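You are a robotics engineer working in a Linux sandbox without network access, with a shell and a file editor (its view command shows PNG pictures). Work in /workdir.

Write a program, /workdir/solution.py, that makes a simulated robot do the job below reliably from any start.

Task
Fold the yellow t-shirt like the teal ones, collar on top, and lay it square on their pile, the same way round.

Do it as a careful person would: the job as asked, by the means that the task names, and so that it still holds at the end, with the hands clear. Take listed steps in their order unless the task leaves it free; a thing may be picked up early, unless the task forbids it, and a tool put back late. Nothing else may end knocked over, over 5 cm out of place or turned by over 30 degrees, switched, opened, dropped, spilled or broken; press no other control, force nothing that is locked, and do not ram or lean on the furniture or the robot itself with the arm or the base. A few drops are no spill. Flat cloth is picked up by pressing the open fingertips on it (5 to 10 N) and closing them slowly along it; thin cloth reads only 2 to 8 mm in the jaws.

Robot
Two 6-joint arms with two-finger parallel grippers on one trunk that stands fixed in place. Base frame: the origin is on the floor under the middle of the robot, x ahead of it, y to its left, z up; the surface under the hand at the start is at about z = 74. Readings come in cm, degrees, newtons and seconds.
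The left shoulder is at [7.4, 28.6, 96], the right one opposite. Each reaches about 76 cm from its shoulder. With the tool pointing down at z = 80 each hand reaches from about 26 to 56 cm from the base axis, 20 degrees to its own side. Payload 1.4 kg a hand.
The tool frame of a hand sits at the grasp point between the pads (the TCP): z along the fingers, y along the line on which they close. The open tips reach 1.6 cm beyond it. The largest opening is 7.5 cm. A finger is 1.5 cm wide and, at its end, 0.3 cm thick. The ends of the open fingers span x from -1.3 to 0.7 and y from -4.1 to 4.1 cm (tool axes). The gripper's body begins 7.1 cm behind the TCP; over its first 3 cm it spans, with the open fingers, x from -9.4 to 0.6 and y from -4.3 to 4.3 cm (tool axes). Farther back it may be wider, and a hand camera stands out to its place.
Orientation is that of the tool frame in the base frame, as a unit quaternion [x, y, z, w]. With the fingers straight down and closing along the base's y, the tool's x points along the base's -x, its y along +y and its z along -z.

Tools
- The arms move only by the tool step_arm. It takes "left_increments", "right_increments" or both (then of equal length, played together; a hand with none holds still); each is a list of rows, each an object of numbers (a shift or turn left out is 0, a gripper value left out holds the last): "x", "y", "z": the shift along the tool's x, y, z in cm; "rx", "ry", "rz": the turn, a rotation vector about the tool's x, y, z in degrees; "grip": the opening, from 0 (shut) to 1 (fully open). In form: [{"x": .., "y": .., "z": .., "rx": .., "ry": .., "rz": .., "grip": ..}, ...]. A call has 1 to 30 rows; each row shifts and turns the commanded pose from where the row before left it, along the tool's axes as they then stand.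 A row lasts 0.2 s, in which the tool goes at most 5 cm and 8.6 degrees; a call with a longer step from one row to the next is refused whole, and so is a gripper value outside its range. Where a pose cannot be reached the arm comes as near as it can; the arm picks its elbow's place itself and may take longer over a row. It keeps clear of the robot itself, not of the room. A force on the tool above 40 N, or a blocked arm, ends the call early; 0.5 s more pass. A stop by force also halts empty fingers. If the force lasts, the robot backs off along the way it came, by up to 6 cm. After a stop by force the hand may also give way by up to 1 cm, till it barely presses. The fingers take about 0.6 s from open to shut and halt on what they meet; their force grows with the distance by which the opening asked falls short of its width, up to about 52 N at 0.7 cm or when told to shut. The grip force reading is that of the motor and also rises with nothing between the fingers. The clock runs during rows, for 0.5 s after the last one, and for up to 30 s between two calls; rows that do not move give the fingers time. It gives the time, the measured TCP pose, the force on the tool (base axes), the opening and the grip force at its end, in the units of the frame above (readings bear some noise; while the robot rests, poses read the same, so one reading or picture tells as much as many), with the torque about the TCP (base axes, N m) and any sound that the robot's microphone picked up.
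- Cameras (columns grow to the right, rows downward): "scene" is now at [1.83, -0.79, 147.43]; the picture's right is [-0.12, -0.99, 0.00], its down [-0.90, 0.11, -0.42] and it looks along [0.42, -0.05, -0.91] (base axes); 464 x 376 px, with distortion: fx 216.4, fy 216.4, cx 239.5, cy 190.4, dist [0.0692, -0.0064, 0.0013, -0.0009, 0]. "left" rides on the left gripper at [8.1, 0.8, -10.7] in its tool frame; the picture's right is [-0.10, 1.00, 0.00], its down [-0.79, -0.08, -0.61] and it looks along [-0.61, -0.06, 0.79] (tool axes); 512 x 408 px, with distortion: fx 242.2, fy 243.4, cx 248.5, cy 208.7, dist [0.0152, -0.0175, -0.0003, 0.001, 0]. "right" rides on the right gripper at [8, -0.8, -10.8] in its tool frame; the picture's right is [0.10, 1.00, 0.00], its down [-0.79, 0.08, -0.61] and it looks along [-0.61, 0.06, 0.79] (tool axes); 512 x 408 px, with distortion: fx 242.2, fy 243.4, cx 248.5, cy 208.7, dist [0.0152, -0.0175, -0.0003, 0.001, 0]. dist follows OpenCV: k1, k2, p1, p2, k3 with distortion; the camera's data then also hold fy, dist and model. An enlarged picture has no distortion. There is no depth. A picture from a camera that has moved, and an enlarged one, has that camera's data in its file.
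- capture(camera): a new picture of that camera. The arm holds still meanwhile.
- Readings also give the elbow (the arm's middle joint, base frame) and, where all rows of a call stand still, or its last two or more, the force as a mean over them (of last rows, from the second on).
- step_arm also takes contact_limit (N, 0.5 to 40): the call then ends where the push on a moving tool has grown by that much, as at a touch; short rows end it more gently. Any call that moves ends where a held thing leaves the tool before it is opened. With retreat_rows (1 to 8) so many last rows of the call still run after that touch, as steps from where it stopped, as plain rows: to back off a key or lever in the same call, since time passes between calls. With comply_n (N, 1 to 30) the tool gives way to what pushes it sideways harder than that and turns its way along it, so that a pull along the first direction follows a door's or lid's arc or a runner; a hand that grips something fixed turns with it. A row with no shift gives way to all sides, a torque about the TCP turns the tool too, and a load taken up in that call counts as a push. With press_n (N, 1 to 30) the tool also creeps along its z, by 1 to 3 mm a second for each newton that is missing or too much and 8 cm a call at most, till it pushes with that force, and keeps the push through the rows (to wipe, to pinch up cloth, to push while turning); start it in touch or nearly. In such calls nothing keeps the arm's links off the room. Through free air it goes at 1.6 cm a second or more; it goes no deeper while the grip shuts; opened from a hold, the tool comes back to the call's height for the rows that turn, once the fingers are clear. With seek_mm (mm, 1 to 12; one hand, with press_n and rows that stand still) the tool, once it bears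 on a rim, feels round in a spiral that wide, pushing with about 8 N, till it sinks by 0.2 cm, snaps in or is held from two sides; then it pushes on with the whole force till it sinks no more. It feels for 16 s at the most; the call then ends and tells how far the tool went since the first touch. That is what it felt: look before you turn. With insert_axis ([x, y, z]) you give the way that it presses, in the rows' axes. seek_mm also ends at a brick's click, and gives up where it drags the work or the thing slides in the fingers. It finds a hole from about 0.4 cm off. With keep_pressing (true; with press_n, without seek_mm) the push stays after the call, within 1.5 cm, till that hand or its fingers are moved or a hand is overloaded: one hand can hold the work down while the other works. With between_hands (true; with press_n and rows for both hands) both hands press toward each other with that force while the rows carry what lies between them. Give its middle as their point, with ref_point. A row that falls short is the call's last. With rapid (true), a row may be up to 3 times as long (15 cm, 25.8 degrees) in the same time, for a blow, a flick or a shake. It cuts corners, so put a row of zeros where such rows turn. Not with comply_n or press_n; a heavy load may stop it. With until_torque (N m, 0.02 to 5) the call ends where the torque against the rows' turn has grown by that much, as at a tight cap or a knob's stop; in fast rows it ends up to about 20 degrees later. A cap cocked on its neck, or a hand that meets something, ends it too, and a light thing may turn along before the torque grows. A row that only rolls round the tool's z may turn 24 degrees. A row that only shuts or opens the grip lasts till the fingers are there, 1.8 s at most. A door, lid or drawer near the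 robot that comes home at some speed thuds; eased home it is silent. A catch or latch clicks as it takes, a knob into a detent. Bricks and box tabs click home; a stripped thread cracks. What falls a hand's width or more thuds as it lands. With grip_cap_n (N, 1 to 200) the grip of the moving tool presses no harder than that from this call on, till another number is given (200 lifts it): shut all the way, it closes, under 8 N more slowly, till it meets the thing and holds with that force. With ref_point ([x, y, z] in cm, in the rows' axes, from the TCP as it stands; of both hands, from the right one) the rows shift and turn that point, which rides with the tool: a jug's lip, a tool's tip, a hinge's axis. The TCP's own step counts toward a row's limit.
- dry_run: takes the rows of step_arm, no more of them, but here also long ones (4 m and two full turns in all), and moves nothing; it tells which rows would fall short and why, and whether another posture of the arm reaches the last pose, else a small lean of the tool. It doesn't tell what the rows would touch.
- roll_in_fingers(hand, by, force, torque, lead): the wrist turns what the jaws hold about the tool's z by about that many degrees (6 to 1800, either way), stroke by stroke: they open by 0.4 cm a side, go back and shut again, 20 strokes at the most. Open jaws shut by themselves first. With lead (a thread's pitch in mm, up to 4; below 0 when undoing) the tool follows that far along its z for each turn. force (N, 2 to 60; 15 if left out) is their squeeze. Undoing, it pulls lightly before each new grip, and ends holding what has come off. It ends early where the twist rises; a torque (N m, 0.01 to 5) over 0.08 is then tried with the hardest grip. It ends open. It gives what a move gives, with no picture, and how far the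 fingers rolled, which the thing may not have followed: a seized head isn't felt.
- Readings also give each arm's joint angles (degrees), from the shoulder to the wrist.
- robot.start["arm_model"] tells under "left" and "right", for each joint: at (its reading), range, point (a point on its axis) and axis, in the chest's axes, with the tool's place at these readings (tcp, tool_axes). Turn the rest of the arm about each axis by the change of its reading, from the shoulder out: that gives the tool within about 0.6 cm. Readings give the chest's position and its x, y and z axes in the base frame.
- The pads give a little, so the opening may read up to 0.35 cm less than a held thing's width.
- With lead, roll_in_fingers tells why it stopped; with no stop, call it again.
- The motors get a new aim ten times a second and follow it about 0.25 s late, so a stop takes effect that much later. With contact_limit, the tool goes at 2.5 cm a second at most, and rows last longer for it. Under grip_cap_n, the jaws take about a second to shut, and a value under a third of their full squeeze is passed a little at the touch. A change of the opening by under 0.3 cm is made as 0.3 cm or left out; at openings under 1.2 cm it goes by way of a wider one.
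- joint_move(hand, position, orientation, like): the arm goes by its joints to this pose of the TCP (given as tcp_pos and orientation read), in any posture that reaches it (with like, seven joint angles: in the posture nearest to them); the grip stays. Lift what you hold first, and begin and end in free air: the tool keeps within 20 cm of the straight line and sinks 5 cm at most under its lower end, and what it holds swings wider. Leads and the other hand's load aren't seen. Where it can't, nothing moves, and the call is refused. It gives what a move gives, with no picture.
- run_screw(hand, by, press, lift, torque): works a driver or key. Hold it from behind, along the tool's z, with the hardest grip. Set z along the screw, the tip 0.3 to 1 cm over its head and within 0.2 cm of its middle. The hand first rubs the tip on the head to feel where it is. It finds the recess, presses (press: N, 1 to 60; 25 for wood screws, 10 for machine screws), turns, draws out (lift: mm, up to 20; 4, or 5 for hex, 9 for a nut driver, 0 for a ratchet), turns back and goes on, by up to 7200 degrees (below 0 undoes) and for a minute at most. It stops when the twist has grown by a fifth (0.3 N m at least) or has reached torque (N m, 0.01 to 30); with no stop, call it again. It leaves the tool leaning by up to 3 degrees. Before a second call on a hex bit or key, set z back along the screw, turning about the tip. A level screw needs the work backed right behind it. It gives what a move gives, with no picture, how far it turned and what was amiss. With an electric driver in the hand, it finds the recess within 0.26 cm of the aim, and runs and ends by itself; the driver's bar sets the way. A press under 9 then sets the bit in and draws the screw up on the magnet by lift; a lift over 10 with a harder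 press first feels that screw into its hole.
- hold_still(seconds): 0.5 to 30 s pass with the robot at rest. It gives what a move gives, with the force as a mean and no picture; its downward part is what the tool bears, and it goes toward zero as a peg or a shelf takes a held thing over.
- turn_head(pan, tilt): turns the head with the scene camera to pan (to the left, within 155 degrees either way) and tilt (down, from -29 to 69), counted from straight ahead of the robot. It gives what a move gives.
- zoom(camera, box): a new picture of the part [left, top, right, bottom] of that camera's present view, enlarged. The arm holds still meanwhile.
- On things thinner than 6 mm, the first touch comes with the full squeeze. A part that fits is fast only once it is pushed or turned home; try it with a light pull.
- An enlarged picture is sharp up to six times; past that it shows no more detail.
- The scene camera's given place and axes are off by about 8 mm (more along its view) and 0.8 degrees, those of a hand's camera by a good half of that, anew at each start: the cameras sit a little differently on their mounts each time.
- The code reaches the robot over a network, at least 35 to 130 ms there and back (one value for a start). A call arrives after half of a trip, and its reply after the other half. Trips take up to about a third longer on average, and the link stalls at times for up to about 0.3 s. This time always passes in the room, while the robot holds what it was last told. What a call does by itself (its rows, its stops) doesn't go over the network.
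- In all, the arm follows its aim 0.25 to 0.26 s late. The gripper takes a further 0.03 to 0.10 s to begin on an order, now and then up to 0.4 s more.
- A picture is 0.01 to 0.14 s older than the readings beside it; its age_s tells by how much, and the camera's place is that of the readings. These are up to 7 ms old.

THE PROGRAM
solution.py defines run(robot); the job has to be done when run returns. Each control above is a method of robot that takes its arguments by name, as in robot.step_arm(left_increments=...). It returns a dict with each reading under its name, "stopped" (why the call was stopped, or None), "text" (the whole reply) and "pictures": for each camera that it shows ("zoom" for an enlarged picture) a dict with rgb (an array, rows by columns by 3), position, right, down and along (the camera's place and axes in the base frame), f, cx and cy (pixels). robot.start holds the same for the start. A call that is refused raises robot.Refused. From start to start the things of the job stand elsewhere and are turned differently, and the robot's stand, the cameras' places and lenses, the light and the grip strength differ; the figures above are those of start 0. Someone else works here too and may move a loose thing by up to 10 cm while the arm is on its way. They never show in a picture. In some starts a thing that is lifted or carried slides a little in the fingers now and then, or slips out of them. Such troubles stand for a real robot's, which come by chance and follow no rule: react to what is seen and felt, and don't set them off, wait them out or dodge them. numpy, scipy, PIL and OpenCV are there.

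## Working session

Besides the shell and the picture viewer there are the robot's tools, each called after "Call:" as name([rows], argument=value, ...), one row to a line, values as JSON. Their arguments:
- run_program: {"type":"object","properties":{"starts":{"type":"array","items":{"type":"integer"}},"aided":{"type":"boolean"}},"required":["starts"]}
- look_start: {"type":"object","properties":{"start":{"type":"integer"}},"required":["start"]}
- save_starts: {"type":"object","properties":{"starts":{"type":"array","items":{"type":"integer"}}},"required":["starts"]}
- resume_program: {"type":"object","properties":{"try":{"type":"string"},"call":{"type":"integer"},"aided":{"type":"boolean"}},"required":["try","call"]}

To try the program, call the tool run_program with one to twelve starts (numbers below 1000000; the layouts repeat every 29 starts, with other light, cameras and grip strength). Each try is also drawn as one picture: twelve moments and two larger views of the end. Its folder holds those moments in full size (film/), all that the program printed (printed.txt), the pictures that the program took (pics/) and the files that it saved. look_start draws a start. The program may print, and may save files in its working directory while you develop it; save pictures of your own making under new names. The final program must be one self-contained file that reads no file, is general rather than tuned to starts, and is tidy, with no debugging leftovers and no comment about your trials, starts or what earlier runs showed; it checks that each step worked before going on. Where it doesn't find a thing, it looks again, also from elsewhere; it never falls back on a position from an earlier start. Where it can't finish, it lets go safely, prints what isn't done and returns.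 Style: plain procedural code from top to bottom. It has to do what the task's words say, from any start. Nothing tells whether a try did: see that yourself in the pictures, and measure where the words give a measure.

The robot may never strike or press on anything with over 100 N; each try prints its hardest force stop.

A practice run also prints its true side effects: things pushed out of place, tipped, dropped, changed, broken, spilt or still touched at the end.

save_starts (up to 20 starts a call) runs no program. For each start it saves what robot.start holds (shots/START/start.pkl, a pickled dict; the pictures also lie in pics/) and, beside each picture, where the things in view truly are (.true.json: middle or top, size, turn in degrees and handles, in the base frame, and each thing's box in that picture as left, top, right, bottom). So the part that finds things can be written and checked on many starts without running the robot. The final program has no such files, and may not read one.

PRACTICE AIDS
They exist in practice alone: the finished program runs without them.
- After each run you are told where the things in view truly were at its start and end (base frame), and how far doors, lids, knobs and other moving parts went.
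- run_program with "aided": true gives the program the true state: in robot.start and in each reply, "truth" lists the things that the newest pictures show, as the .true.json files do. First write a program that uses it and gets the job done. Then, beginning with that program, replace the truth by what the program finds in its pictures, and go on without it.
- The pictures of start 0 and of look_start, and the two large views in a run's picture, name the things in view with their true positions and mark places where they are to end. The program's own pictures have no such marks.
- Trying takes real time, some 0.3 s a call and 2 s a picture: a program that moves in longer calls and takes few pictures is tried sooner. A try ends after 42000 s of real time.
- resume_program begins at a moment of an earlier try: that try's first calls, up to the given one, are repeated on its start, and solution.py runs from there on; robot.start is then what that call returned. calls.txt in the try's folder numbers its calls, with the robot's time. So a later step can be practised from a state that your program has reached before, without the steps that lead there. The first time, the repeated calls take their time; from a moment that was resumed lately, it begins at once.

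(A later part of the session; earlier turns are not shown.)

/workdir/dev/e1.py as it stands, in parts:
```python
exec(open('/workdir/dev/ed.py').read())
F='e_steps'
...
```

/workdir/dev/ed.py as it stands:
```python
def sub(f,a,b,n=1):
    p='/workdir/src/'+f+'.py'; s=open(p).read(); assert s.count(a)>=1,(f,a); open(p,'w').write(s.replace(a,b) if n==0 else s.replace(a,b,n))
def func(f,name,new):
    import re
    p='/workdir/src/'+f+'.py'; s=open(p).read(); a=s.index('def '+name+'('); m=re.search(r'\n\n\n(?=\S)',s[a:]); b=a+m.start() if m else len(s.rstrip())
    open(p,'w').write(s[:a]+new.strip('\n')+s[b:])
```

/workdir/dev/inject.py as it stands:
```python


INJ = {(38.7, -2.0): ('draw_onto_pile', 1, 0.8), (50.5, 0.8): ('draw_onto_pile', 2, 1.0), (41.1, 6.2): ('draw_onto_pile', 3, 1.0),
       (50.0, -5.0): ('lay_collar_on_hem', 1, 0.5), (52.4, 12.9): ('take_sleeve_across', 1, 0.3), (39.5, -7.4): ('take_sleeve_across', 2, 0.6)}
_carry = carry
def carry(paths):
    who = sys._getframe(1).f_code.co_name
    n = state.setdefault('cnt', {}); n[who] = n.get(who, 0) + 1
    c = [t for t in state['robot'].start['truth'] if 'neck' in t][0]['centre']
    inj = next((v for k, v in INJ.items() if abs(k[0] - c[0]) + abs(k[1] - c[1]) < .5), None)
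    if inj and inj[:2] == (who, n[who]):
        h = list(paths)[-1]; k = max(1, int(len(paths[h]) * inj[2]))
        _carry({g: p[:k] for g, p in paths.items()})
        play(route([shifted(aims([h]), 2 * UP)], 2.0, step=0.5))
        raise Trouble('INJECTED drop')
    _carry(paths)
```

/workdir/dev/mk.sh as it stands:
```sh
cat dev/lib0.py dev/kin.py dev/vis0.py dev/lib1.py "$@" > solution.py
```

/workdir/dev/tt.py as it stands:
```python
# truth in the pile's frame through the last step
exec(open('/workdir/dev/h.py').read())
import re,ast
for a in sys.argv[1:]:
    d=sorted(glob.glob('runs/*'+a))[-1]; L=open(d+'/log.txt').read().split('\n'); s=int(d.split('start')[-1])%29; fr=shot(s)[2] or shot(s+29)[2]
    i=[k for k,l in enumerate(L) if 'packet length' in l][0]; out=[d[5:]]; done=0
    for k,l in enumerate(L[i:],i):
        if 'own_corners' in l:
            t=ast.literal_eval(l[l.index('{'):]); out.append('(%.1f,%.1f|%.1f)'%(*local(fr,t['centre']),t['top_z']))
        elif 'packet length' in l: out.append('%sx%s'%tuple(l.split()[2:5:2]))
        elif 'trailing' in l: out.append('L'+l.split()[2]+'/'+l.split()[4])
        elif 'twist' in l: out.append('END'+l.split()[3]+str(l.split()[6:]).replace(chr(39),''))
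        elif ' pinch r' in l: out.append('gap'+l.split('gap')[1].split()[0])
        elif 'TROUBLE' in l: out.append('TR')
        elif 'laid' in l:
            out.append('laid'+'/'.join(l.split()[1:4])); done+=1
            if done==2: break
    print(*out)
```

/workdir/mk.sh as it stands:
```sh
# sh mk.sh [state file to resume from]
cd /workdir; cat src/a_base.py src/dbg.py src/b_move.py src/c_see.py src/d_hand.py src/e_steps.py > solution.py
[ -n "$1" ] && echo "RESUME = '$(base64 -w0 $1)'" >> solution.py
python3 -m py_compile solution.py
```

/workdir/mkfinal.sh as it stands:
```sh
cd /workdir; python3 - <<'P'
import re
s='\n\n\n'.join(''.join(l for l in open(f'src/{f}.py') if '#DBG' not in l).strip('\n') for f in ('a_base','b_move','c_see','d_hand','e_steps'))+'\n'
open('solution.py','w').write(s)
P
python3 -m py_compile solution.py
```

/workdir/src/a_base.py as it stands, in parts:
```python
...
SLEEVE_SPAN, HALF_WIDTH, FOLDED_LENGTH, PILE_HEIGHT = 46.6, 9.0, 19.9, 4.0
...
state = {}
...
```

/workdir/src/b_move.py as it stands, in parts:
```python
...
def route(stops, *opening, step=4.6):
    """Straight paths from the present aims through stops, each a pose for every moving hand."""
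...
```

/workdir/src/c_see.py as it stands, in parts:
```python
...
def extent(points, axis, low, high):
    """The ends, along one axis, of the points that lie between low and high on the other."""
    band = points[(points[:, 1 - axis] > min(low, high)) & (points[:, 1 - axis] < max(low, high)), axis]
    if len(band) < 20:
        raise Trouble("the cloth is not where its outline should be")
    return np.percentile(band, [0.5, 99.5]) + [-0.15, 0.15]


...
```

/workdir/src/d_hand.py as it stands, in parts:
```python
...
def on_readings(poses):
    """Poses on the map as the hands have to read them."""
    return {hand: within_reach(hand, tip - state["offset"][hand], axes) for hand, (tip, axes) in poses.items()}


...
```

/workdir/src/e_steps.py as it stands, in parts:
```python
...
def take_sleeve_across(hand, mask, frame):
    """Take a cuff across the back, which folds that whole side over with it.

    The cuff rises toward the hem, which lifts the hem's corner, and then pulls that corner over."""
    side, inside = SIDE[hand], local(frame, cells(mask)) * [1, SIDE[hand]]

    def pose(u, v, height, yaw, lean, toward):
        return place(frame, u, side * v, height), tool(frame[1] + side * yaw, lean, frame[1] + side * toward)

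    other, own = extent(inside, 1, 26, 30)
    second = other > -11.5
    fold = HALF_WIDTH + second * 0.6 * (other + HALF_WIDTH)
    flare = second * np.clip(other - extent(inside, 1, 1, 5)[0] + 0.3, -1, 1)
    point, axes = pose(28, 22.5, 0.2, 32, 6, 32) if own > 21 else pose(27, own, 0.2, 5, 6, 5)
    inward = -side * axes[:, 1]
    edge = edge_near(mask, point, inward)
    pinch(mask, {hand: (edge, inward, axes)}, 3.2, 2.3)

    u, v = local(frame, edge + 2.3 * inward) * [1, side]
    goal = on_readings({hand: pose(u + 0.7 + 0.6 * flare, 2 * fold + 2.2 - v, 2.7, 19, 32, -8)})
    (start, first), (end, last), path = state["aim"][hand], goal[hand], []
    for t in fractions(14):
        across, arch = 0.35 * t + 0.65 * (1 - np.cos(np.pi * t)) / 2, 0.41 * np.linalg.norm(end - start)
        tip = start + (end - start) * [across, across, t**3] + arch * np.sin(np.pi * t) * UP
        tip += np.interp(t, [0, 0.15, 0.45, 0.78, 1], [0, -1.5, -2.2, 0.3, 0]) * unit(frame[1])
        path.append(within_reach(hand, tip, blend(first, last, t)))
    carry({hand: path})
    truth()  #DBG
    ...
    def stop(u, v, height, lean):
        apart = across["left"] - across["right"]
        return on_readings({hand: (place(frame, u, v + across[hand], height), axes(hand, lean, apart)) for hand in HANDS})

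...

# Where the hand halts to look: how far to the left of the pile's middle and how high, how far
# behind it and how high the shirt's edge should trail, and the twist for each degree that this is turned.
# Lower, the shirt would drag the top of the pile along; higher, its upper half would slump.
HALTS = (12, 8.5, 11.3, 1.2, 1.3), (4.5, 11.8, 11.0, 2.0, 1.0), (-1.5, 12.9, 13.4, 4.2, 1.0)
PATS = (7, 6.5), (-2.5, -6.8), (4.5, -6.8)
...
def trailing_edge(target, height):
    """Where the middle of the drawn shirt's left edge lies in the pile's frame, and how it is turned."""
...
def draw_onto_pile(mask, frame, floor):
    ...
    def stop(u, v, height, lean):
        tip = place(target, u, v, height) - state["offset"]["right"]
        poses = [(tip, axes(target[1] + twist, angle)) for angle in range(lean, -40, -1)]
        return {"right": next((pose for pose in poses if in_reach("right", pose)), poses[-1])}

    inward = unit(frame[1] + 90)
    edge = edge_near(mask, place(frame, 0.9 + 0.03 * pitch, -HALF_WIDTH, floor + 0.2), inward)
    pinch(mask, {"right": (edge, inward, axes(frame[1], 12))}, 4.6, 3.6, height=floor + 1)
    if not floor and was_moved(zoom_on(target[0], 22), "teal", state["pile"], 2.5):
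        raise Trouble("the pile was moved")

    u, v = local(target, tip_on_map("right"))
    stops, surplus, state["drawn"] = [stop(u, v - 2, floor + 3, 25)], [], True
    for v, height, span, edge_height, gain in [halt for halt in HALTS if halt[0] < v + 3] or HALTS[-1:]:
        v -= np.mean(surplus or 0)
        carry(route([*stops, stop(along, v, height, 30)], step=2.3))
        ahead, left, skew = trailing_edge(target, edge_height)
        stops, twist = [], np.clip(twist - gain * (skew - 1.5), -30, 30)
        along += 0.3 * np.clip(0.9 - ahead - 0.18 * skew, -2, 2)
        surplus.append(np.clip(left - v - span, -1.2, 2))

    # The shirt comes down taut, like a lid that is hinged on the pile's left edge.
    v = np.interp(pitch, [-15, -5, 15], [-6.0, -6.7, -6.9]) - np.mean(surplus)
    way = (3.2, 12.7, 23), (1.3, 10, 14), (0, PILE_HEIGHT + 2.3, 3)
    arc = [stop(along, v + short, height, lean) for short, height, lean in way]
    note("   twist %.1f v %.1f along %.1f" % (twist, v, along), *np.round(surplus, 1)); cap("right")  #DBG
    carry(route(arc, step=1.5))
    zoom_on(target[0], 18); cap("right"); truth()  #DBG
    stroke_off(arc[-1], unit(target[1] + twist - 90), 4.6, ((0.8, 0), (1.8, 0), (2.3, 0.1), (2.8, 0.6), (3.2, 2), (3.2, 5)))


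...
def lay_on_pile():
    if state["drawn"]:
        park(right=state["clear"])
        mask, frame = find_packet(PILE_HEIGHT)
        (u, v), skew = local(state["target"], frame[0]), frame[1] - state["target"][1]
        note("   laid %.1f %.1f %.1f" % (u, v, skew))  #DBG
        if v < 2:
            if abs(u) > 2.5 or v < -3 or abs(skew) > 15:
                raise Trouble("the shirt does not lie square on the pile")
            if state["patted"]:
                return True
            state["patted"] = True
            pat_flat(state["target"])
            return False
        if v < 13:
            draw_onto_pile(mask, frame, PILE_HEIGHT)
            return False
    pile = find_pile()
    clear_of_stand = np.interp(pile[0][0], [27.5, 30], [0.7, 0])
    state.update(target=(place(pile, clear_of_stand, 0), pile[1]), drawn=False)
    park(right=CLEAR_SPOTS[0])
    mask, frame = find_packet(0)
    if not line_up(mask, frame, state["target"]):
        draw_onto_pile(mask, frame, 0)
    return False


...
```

View /workdir/pics/a.png

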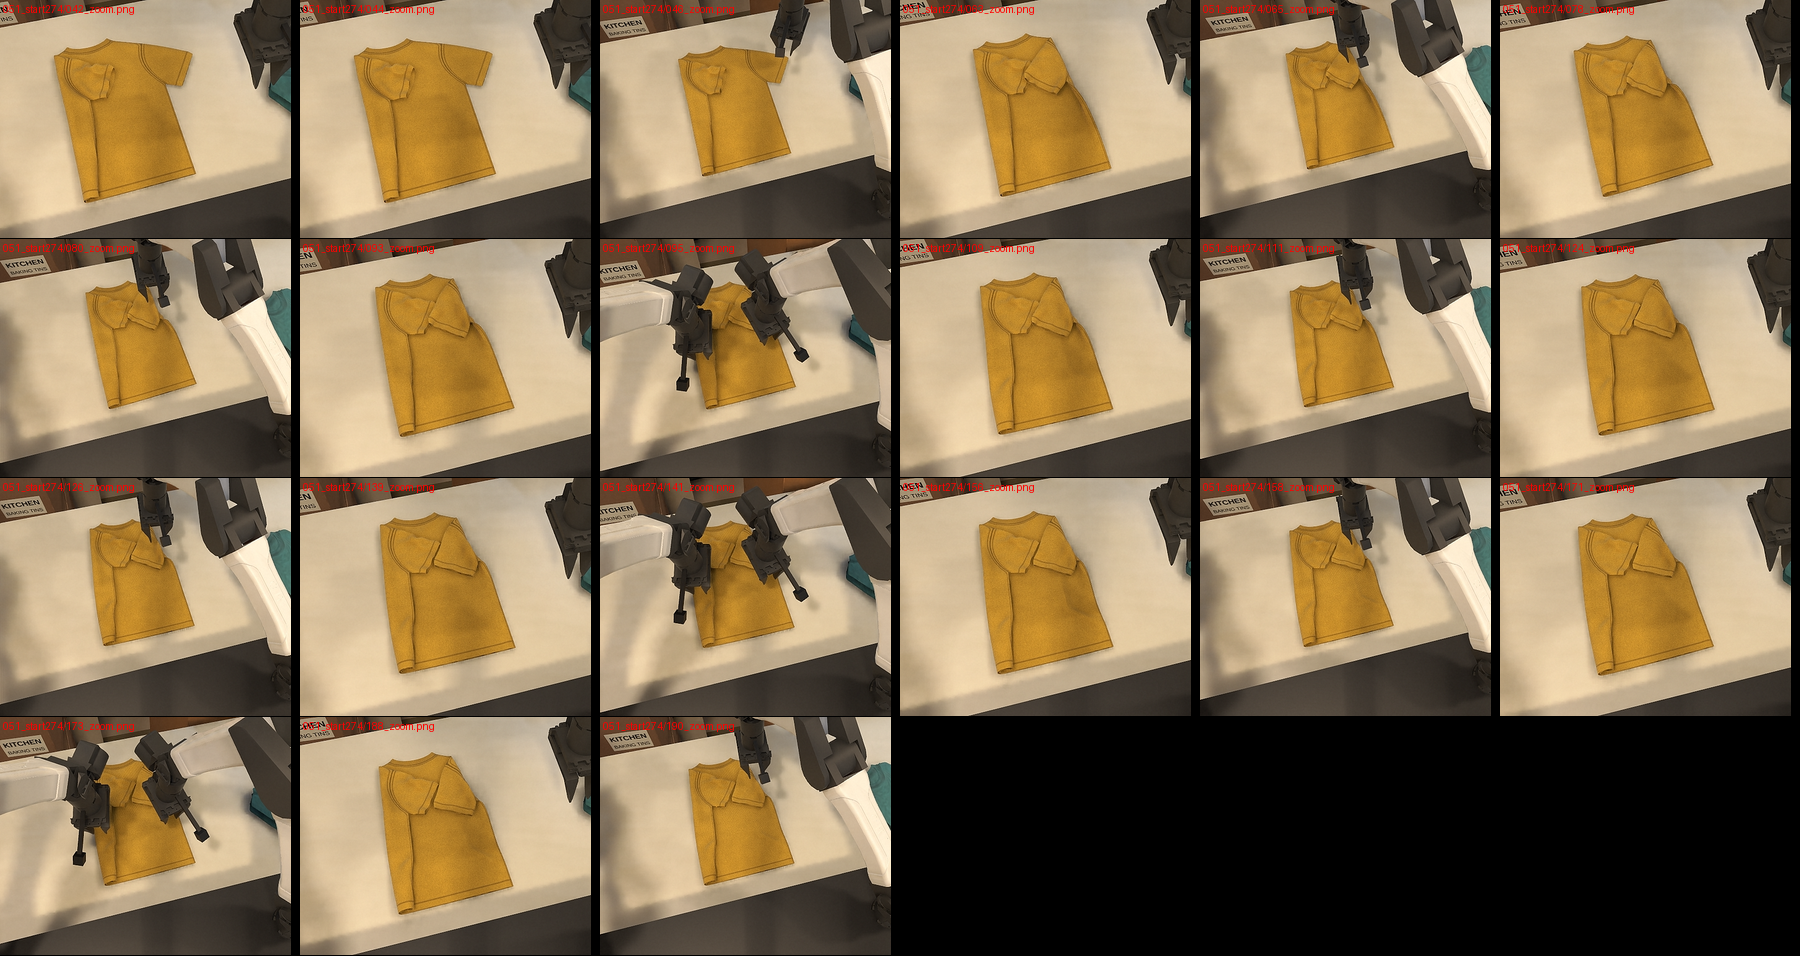

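```bash
cd /workdir && sed -i "s/out.append('%sx%s'%tuple(l.split()\[2:5:2\]))/out.append(l.split()[2])/" dev/tt.py; python3 dev/tt.py $(ls runs | grep "^048\|^049\|^051" | grep -v 274); grep -n "HALTS =\|way = (3\|way = (4\|way = (2\| v = -" old/e_steps_v7.py old/e_steps_v6.py; python3 dev/hv.py $(ls runs | grep ^048)
```

```text
048_start232 19.2 (-16.9,43.9|77.7) (-1.2,25.5|77.6) gap0.65 L24.0/-1.3 (-0.9,16.4|84.3) L15.2/-1.1 (-0.7,8.5|88.9) L11.4/4.1 (-0.3,4.1|90.6) END-7.6[] (-0.7,-1.0|83.1) (-0.6,-1.2|82.7) laid-1.5/-1.8/-1.0 (-0.6,-1.2|82.0) laid1.1/-1.4/4.6
048_start235 19.0 (-7.1,37.7|78.0) (-1.5,25.2|77.7) gap0.61 L23.2/2.1 (-1.3,15.6|86.1) L14.7/-7.5 (-1.1,8.4|90.9) L11.4/1.7 (-0.9,4.2|92.4) END-7.6[] (-1.4,-0.8|84.5) (-1.4,-0.9|82.8) laid-0.3/-1.5/-3.3 (-1.4,-1.0|81.9) laid0.3/-1.0/2.6
048_start236 19.6 (6.0,34.7|78.1) (-1.1,26.3|78.1) gap0.62 L23.0/1.8 (-1.6,15.9|85.5) L14.6/2.4 (-0.8,8.4|90.1) L11.1/2.4 (-0.6,4.2|91.3) END-7.6[] (-0.9,-1.2|83.5) (-0.8,-1.5|81.8) laid0.4/-2.0/-2.6 (-0.9,-1.5|81.6) laid0.4/-2.0/-3.0
048_start237 20.4 (6.2,45.4|77.9) (-1.8,26.0|77.7) gap0.76 L23.9/1.5 (-0.9,16.4|85.9) L15.1/-3.7 (-0.1,8.5|90.8) L11.8/1.6 (-0.2,4.2|92.1) END-7.6[] (-0.7,-0.4|83.9) (-0.7,-0.7|82.8) laid1.3/-1.0/-2.3 (-0.7,-0.7|82.3) laid1.2/-1.0/-2.2
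048_start241 19.1 (-0.6,33.3|77.9) (-1.4,25.7|77.8) gap0.64 L23.8/5.2 (-1.6,16.2|84.9) L15.3/-1.7 (-0.9,8.8|89.6) L11.5/-0.0 (-0.9,4.5|91.4) END-7.6[] (-1.1,-0.4|83.5) (-1.1,-0.6|82.4) laid0.7/-1.1/0.9 (-1.1,-0.6|81.9) laid0.6/-1.1/0.2
048_start244 19.9 (11.3,48.0|77.7) (-1.6,26.2|77.5) gap0.85 L22.6/-0.3 (-0.8,15.0|85.6) L14.5/1.5 (-0.5,7.9|90.2) L10.4/-1.0 (-0.5,3.1|91.6) END-7.6[] (-0.8,-1.9|83.0) (-0.9,-2.1|82.0) laid-0.8/-2.6/-7.8 (-0.9,-2.1|81.8) laid-1.3/-2.5/-7.5
048_start247 19.4 (-6.7,53.0|77.9) (-3.5,24.0|77.7) (-1.5,24.3|77.7) gap0.54 L22.3/-2.2 (-2.1,14.8|84.2) L13.3/2.7 (-1.0,7.5|89.0) L8.1/0.1 (-0.6,2.1|90.1) END-8.8[] (-0.4,-3.2|82.5) (-0.3,-3.3|82.5) laid-0.9/-4.6/-11.5 TR (-0.3,-3.3|82.5) laid-0.8/-4.6/-11.7
048_start249 19.1 (4.8,40.6|78.2) (-1.0,25.8|77.9) (-1.0,25.8|77.9) gap0.82 L23.5/6.2 (-1.4,15.9|85.6) L14.7/-4.2 (-0.6,8.5|90.4) L10.8/1.2 (-0.6,4.2|91.9) END-7.6[] (-1.0,-0.4|83.7) (-0.9,-0.6|82.7) laid0.5/-1.0/-0.9 (-0.9,-0.6|81.9) laid0.5/-1.0/-0.8
048_start250 19.8 (-0.4,35.7|77.9) (-1.6,25.9|77.9) gap0.55 L23.4/6.8 (-1.9,15.7|85.0) L14.9/1.3 (-1.2,8.2|89.7) L10.9/1.7 (-1.2,3.8|91.2) END-7.6[] (-0.9,-1.4|83.0) (-1.0,-1.6|82.0) laid0.6/-1.9/0.3 (-1.0,-1.7|81.7) laid0.6/-1.9/0.5
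048_start254 20.3 (8.7,40.2|77.6) (0.0,25.1|77.5) gap0.51 L23.1/3.9 (-0.3,15.0|85.2) L14.8/-0.1 (0.2,7.9|89.7) L10.9/0.6 (0.1,3.4|91.0) END-7.6[] (-0.2,-2.0|83.1) (-0.2,-2.2|82.0) laid-1.1/-2.4/-3.0 (-0.2,-2.2|81.8) laid-1.1/-2.4/-3.2
048_start256 19.3 (11.5,40.5|77.9) (-1.8,25.5|77.6) gap0.82 L23.0/5.5 (-1.6,15.5|85.7) L14.0/-3.0 (-1.2,7.9|90.3) L10.1/0.5 (-1.3,2.9|91.6) END-7.6[] (-1.5,-2.3|83.9) (-1.4,-2.6|82.2) laid-0.2/-2.6/1.3 (-1.4,-2.7|82.0) laid-0.2/-2.7/1.1
048_start258 19.6 (14.3,27.2|78.1) (0.1,25.1|77.7) gap0.62 L23.9/1.3 (-0.9,16.4|85.0) L15.2/-1.0 (-0.7,8.5|89.8) L11.5/1.4 (-0.5,4.2|91.3) END-7.6[] (-0.3,-0.9|83.5) (-0.4,-1.1|82.7) laid-0.9/-1.5/0.1 (-0.4,-1.1|82.1) laid-1.0/-1.5/0.4
049_start166 19.5 (14.7,51.2|77.3) (0.1,26.1|77.2) gap0.61 L23.0/-0.9 (0.5,15.4|85.7) L15.5/1.2 (0.5,8.4|88.8) L12.0/4.1 (0.1,3.8|89.6) END-6.4[-0.3, -0.3, -0.2] (-0.0,-0.4|83.1) (-0.0,-0.5|82.5) laid-1.5/-0.9/-4.9 (-0.0,-0.5|81.7) laid-1.5/-0.8/-5.6
049_start170 19.6 (7.5,40.7|77.9) (-1.8,25.8|77.3) gap0.6 L22.5/7.3 (-0.8,15.5|85.1) L15.2/1.0 (-0.2,8.9|88.3) L11.9/1.3 (-0.2,4.7|89.1) END-5.8[-0.8, -1.0, -0.9] (-0.3,1.1|82.7) (-0.2,1.0|82.2) laid-0.5/0.2/-6.0 (-0.2,1.0|81.5) laid1.6/0.4/-1.8
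049_start175 19.2 (-8.8,37.9|78.4) (-2.0,25.9|77.6) gap0.87 L24.3/2.1 (-1.2,16.5|85.1) L15.3/3.5 (-0.5,8.3|88.5) L11.9/1.8 (-0.3,4.2|89.5) END-7.6[1.0, 0.8, 0.8] (-0.6,0.8|83.6) (-0.5,0.6|82.4) laid0.8/0.4/-5.7 (-0.5,0.6|81.7) laid0.9/0.4/-4.5
049_start187 19.3 (25.3,40.7|77.3) (-1.3,25.6|77.4) gap0.66 L22.6/-0.2 (-1.3,15.0|85.6) L15.6/-0.1 (-0.8,8.6|88.3) L12.0/4.7 (-0.7,4.1|89.6) END-6.1[-0.7, -0.6, -0.5] (-0.5,0.2|83.3) (-0.5,-0.1|82.7) laid0.0/-0.8/0.7 (-0.4,-0.1|81.9) laid-0.0/-0.8/-0.6
049_start232 19.4 (-18.2,44.2|77.8) (-1.3,25.3|77.2) gap0.65 L24.2/1.7 (-1.2,16.4|84.4) L15.5/-0.1 (-1.1,8.3|87.7) L11.1/2.5 (-0.9,3.3|89.0) END-7.3[0.9, 0.8, 0.0] (-1.0,-0.1|83.2) (-1.1,-0.2|82.2) laid0.3/-0.5/-2.0 (-1.1,-0.2|81.6) laid0.1/-0.5/-2.8
049_start235 19.8 (-8.3,38.6|78.1) (-1.8,25.4|77.7) gap0.58 L24.4/-4.2 (-1.2,16.6|85.3) L15.3/3.2 (-1.0,8.1|88.9) L11.9/2.6 (-0.4,3.9|89.7) END-7.7[1.1, 0.9, 1.0] (-0.6,0.3|83.7) (-0.6,0.1|82.8) laid-0.5/-0.1/-5.9 (-0.6,0.1|82.0) laid0.8/-0.2/-5.0
049_start237 20.2 (6.5,43.3|78.2) (-1.9,26.1|77.8) gap0.57 L24.7/2.5 (-0.8,16.3|84.9) L15.8/-0.4 (0.1,8.0|87.9) L11.7/-3.2 (0.6,2.8|88.6) END-8.2[1.4, 1.7, 1.3] (0.2,-0.3|82.5) (0.2,-0.4|81.8) laid1.8/-0.6/-3.5 (0.2,-0.4|81.6) laid1.8/-0.5/-3.1
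049_start244 20.3 (10.5,47.8|77.5) (-1.7,26.1|77.6) gap0.78 L22.8/-0.1 (-0.8,15.2|85.9) L15.5/-0.2 (-0.4,8.4|89.0) L12.0/1.9 (-0.5,4.0|90.1) END-6.2[-0.5, -0.6, -0.5] (-0.8,0.6|83.2) (-0.8,0.5|82.3) laid-1.1/0.2/-7.1 (-0.8,0.5|81.6) laid0.8/0.2/-3.9
049_start247 20.2 (-4.6,51.9|77.8) (-4.0,23.8|77.4) (-0.3,23.8|77.4) gap0.61 L24.0/-7.5 (-2.5,15.6|84.1) L14.7/6.6 (-1.5,7.2|87.8) L9.5/2.3 (-0.8,1.9|88.6) END-6.5[0.7, -0.1, -1.2] (-0.6,-0.3|82.4) (-0.6,-0.4|82.4) laid1.1/-0.8/3.7 (-0.6,-0.4|81.7) laid-0.4/-0.9/3.1
049_start250 19.5 (0.7,37.2|78.4) (-1.7,26.1|78.4) gap0.55 L23.2/-0.2 (-1.6,15.8|84.9) L15.5/-1.2 (-1.1,8.5|88.0) L11.8/2.1 (-1.1,4.1|88.9) END-6.6[-0.1, -0.1, -0.2] (-0.8,0.4|83.1) (-0.7,0.3|82.8) laid0.7/0.2/2.5 (-0.7,0.3|81.7) laid0.6/0.2/1.8
049_start254 19.7 (9.1,41.5|77.8) (0.6,24.6|77.4) gap0.85 L23.7/-4.6 (0.2,15.7|85.2) L15.9/4.4 (0.3,8.4|88.3) L11.4/0.3 (0.2,3.1|89.3) END-7.1[0.4, 0.8, 0.1] (0.2,-0.2|83.2) (0.2,-1.0|82.1) laid-0.5/-1.3/-5.4 (0.2,-1.0|81.6) laid-0.5/-1.3/-5.3
049_start256 19.4 (11.4,40.5|77.8) (-1.9,25.5|77.7) gap0.62 L22.7/-1.1 (-1.3,15.2|85.2) L15.3/1.0 (-1.2,8.3|88.3) L11.2/-1.8 (-1.2,3.5|89.3) END-5.8[-0.6, -0.8, -1.2] (-1.2,-0.1|83.5) (-1.2,-0.2|82.6) laid0.0/-0.6/-1.2 (-1.2,-0.3|81.6) laid0.2/-0.6/-0.7
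051_start261 19.5 (-16.8,43.9|77.8) (-2.4,25.9|77.7) gap0.84 TR (-2.1,20.5|77.7) laid-5.8/18.7/0.0 (-2.1,20.5|77.7) (-1.6,25.3|77.7) gap0.67 L23.3/4.9 (-1.8,16.1|84.7) L15.2/-2.0 (-1.5,8.6|88.0) L11.1/3.4 (-1.3,3.9|89.3) END-6.2[0.0, -0.3, -0.9] (-1.2,0.6|83.3) (-1.1,0.5|82.7) laid0.6/0.6/7.2
051_start262 18.5 (-8.5,40.1|78.3) (-2.3,26.7|78.3) gap0.89 L24.1/3.2 (-1.5,16.9|85.6) TR (-0.6,8.1|83.1) laid-0.1/8.1/11.0 gap0.82 L16.0/3.3 (-1.3,9.0|88.6) L12.4/5.8 (-1.4,4.7|90.0) END-7.6[0.5, 1.0] (-1.5,1.1|83.9) (-1.6,0.5|82.8) laid-0.4/0.2/-2.1
051_start264 19.5 (-6.9,36.9|77.8) (-1.5,26.0|77.3) gap0.63 L24.2/4.2 (-1.6,16.4|85.2) L15.5/-0.9 (-1.2,8.4|88.6) TR (-0.6,3.5|83.8) laid-2.6/3.2/-2.8 gap0.52 L10.1/17.7 (0.5,2.3|90.1) END-5.5[-1.2] (0.1,0.6|84.0) (0.0,0.4|82.5) laid1.3/-0.1/9.2
051_start267 19.3 (19.2,43.7|78.4) (-1.2,25.6|78.3) gap0.61 L23.5/-0.8 (-0.8,16.0|84.8) L16.1/-0.3 (-0.0,8.8|88.0) L11.8/0.1 (0.3,3.7|89.2) END-7.3[0.2, 0.7, 0.3] (0.2,0.3|82.5) (0.2,0.2|81.7) laid0.4/-0.6/-9.8 (0.2,0.2|81.5) laid0.4/-0.6/-9.4
051_start269 19.8 (-15.6,31.2|77.9) (-1.1,25.5|77.7) gap0.59 L23.7/8.0 (-1.4,15.9|84.4) L15.5/-1.9 (-0.9,8.5|87.8) L11.0/2.9 (-0.9,3.5|89.0) END-7.0[0.4, 0.4, -0.5] (-1.0,0.3|82.6) (-0.9,0.1|82.0) laid0.6/-0.2/-0.1 (-0.9,0.1|82.0) laid0.5/-0.3/-0.0
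051_start271 19.2 (14.5,50.0|78.6) (0.1,26.0|77.9) gap0.57 L23.4/7.6 (0.2,16.1|85.2) L16.2/2.2 (0.7,8.9|88.1) L12.1/2.8 (0.9,4.0|89.5) END-6.5[0.1, 0.8, 0.7] (0.8,0.3|83.2) (0.8,0.1|82.2) laid0.8/-0.6/-5.3 (0.7,0.1|81.6) laid0.8/-0.5/-5.5
051_start275 20.0 (17.3,54.7|77.7) (-0.7,26.7|77.7) gap0.48 L24.0/-2.5 (0.4,16.2|84.9) L15.9/3.7 (0.1,8.4|88.1) L12.1/3.8 (-0.2,3.6|89.0) END-7.2[0.7, 1.1, 1.1] (-0.3,0.7|82.1) (-0.3,0.6|81.8) laid-1.2/0.0/-2.3 (-0.3,0.6|81.6) laid-1.2/0.3/-3.7
051_start277 19.3 (-25.7,25.9|77.8) (-2.6,26.0|77.8) gap0.86 L23.6/8.7 (-1.9,15.7|84.2) L15.4/-2.5 (-1.2,8.5|87.8) L11.7/1.9 (-1.1,3.9|88.9) END-7.1[0.3, 0.2, 0.1] (-1.3,0.2|82.5) (-1.2,0.1|82.3) laid0.8/-0.5/-0.2 (-1.2,0.1|81.7) laid-1.3/0.3/-8.6
051_start283 19.2 (9.7,40.6|78.4) (0.4,25.2|78.4) gap0.75 L24.7/2.4 (0.5,16.2|84.1) L15.9/0.7 (0.8,8.0|87.4) L11.3/-1.5 (0.8,2.8|88.3) END-7.5[1.4, 1.8, 1.1] (0.6,-0.2|82.3) (0.6,-0.2|81.7) laid0.4/-0.2/-1.9 (0.6,-0.2|81.3) laid0.4/-0.2/-1.6
051_start284 19.6 (11.0,44.4|77.9) (-0.2,25.6|77.7) gap0.81 L23.5/1.5 (-0.5,15.7|84.1) L15.9/4.6 (-0.1,8.3|87.0) L11.1/1.6 (0.2,2.9|88.1) END-6.2[0.2, 0.5, -0.5] (0.4,0.4|82.1) (0.4,0.3|81.9) laid-0.9/-0.3/-2.0 (0.4,0.3|81.8) laid-0.8/-0.2/-2.1
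051_start287 19.5 (15.3,26.8|77.7) (0.3,25.1|77.6) gap0.84 L23.9/2.4 (-0.7,16.6|84.9) L15.5/-2.6 (-0.5,8.7|88.3) L11.5/0.4 (-0.2,4.0|89.3) END-6.4[0.6, 0.5, 0.1] (-0.1,1.2|83.2) (-0.1,1.2|82.2) laid-1.2/0.6/-1.4 (-0.1,1.2|81.6) laid-1.2/0.7/-1.4
old/e_steps_v7.py:128:    way = (22, 14, -5), (16, 10.3, 12), (6.5, 10.3, 25), (2.9, 7, 30)
old/e_steps_v7.py:149:HALTS = (12, 8.5, 1.2, 1.3), (5, 13.3, 2.0, 1.0), (-0.7, 14.7, 4.0, 0.8)
old/e_steps_v7.py:226:    way = (4.3, 14.7, 25), (2.5, 13, 18), (0.5, 10, 10), (0, PILE_HEIGHT + 2.3, 3)
old/e_steps_v6.py:128:    way = (22, 14, -5), (16, 10.3, 12), (6.5, 10.3, 25), (2.9, 7, 30)
old/e_steps_v6.py:148:HALTS = (12, 8.5, 1.2, 1.3), (4, 10.5, 2.0, 1.0), (-2.7, 11, 4.5, 1.2)
old/e_steps_v6.py:221:    v = -7.5 - np.clip((left - 11.2) / 2, -1, 1.5)Traceback (most recent call last):
  File "/workdir/dev/hv.py", line 8, in <module>
    pic=[p for p in map(load,sorted(glob.glob(d+'/pics/*zoom.png'))[-12:]) if p['position'][2]<130][-1]
        ~~~~~~~~~~~~~~~~~~~~~~~~~~~~~~~~~~~~~~~~~~~~~~~~~~~~~~~~~~~~~~~~~~~~~~~~~~~~~~~~~~~~~~~~~~~^^^^
IndexError: list index out of range
```

View /workdir/pics/a.png

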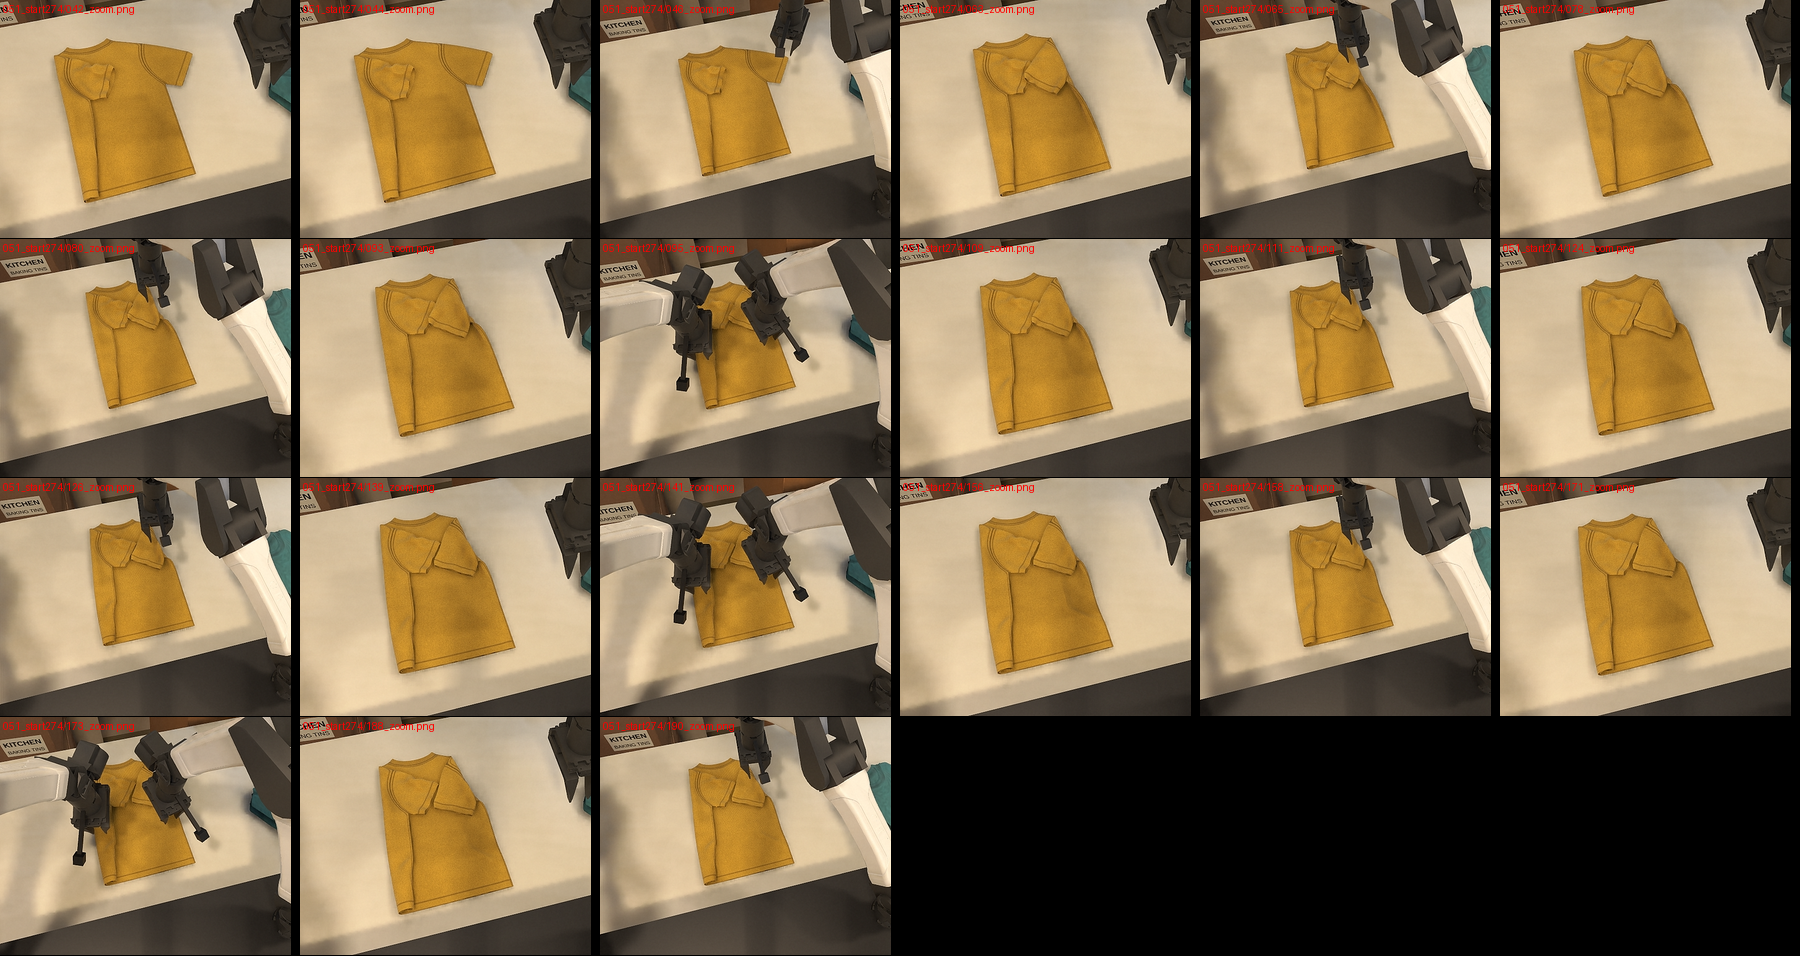

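```bash
cd /workdir && cp src/e_steps.py old/e_steps_v10.py && cat > /tmp/t.py <<'EOF'
exec(open('/workdir/dev/ed.py').read())
sub('e_steps','''# Where the hand halts to look: how far to the left of the pile's middle and how high, how far
# behind it and how high the shirt's edge should trail, and the twist for each degree that this is turned.''','''# Where the hand halts to look: how far to the left of the pile's middle and how high, the same
# for the shirt's trailing edge, and the twist of the hand for each degree that this edge is turned.''')
sub('e_steps','HALTS = (12, 8.5, 11.3, 1.2, 1.3), (4.5, 11.8, 11.0, 2.0, 1.0), (-1.5, 12.9, 13.4, 4.2, 1.0)','HALTS = (12, 8.5, 23.3, 1.2, 1.3), (4.8, 12.2, 15.5, 2.0, 1.0), (-1.2, 13.3, 11.9, 4.2, 1.0)')
s=open('/workdir/src/e_steps.py').read(); a=s.index('    stops, surplus, state["drawn"]'); b=s.index('    arc = [stop(')
s=s[:a]+'''    stops, lags, surplus, state["drawn"] = [stop(u, v - 2, floor + 3, 25)], [], 0.0, True
    for v, height, edge_v, edge_height, gain in [halt for halt in HALTS if halt[0] < v + 3] or HALTS[-1:]:
        carry(route([*stops, stop(along, v - 0.68 * surplus, height + 0.35 * surplus, 30)], step=2.3))
        ahead, left, skew = trailing_edge(target, edge_height)
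        stops, twist = [], np.clip(twist - gain * (skew - 1), -30, 30)
        along += 0.3 * np.clip(0.75 - ahead - 0.18 * skew, -2, 2)
        lags.append(np.clip(surplus + left - edge_v, -1.2, 2))
        surplus = np.mean(lags)

    # The shirt comes down taut, like a lid that is hinged on the pile's left edge.
    v = np.interp(pitch, [-15, -5, 15], [-6.4, -6.7, -6.9]) - surplus
    way = (3.3 + 0.3 * surplus, 12.9 + 0.3 * surplus, 23), (1.3, 10, 14), (0, PILE_HEIGHT + 2.3, 3)
'''+s[b:]
s=s.replace('*np.round(surplus, 1))','*np.round(lags, 1))')
open('/workdir/src/e_steps.py','w').write(s)
sub('e_steps','[27.5, 30], [0.7, 0]','[27.5, 30], [0.5, 0]')
sub('e_steps','''    point, axes = pose(28, 22.5, 0.2, 32, 6, 32) if own > 21 else pose(27, own, 0.2, 5, 6, 5)
''','''    # If the cuff is already on its way in, the hand takes whichever edge stands out most.
    v, u, yaw = (22.5, 28, 32) if own > 21 else max((own, 27, 5), (extent(inside, 1, 10, 14)[1], 12, 5))
    point, axes = pose(u, v, 0.2, yaw, 6, yaw)
''')
sub('e_steps','''    goal = on_readings({hand: pose(u + 0.7 + 0.6 * flare, 2 * fold + 2.2 - v, 2.7, 19, 32, -8)})''','''    bend = np.interp(v, [12, 19], [0.3, 2.2])
    goal = on_readings({hand: pose(u + 0.7 + 0.6 * flare, 2 * fold + bend - v, 2.7, 19, 32, -8)})''')
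sub('e_steps','''    """Take a cuff across the back, which folds that whole side over with it.''','''    """Take a cuff across the back, which folds that whole side over with it.''')
EOF
python3 /tmp/t.py; ls runs/051_start274 | grep state; grep -n "TROUBLE\|== step" runs/051_start274/log.txt | head -9; sed -n 44,62p runs/051_start274/calls.txt
```

```text
state_001.1_0.z
state_005.8_1.z
state_018.9_1.z
state_035.1_1.z
state_035.1_2.z
state_050.5_2.z
state_065.2_2.z
state_080.0_2.z
state_090.5_2.z
state_105.1_2.z
state_120.7_2.z
state_132.8_2.z
state_148.0_2.z
state_159.8_2.z
1:== step 0 at 1.1
7:== step 1 at 5.8
29:== step 1 at 18.9
46:== step 1 at 35.1
52:== step 2 at 35.1
65:TROUBLE folding the right side INJECTED drop
69:== step 2 at 50.5
86:== step 2 at 65.2
103:== step 2 at 80.0
44 39.7 s step_arm
45 40.9 s step_arm
46 40.9 s capture
47 42.3 s step_arm
48 42.3 s capture
49 44.5 s step_arm
50 45.9 s step_arm
51 45.9 s capture
52 46.0 s capture
53 46.0 s capture
54 47.1 s hold_still
55 48.2 s step_arm
56 50.5 s step_arm
57 50.5 s capture
58 50.7 s zoom
59 53.1 s step_arm
60 53.2 s zoom
61 53.3 s capture
62 54.7 s step_arm
```

```bash
cd /workdir && python3 - <<'EOF'
import re
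s=open('dev/inject.py').read(); a=s.index('INJ = '); b=s.index('_carry = carry')
open('dev/inject.py','w').write(s[:a]+"INJ = {(38.7, -2.0): ('take_sleeve_across', 1, 0.66), (39.5, -7.4): ('take_sleeve_across', 2, 0.6)}\n"+s[b:])
EOF
sh mkfinal.sh && timeout 400 python3 dev/mock.py 8 26 10 27 2>&1 | tail -12; sh mk.sh && cat dev/inject.py >> solution.py && python3 -m py_compile solution.py && echo ok
```

```text
While laying it on the pile: the shirt does not lie square on the pile
While laying it on the pile: the shirt does not lie square on the pile
While laying it on the pile: the shirt does not lie square on the pile
While laying it on the pile: the shirt does not lie square on the pile
While laying it on the pile: the shirt does not lie square on the pile
Not done: laying it on the pile
8 stage 4 clock 147 cpu 10.2 [-0.2 -3.5] -0.5 
26 stage 4 clock 132 cpu 9.0 [ 0.3 -3.1] -1.2 
10 stage 4 clock 129 cpu 8.0 [ 0.2 -2.7] 0.2 
27 stage 4 clock 121 cpu 7.3 [ 0.6 -3. ] 1.1 
ok
```

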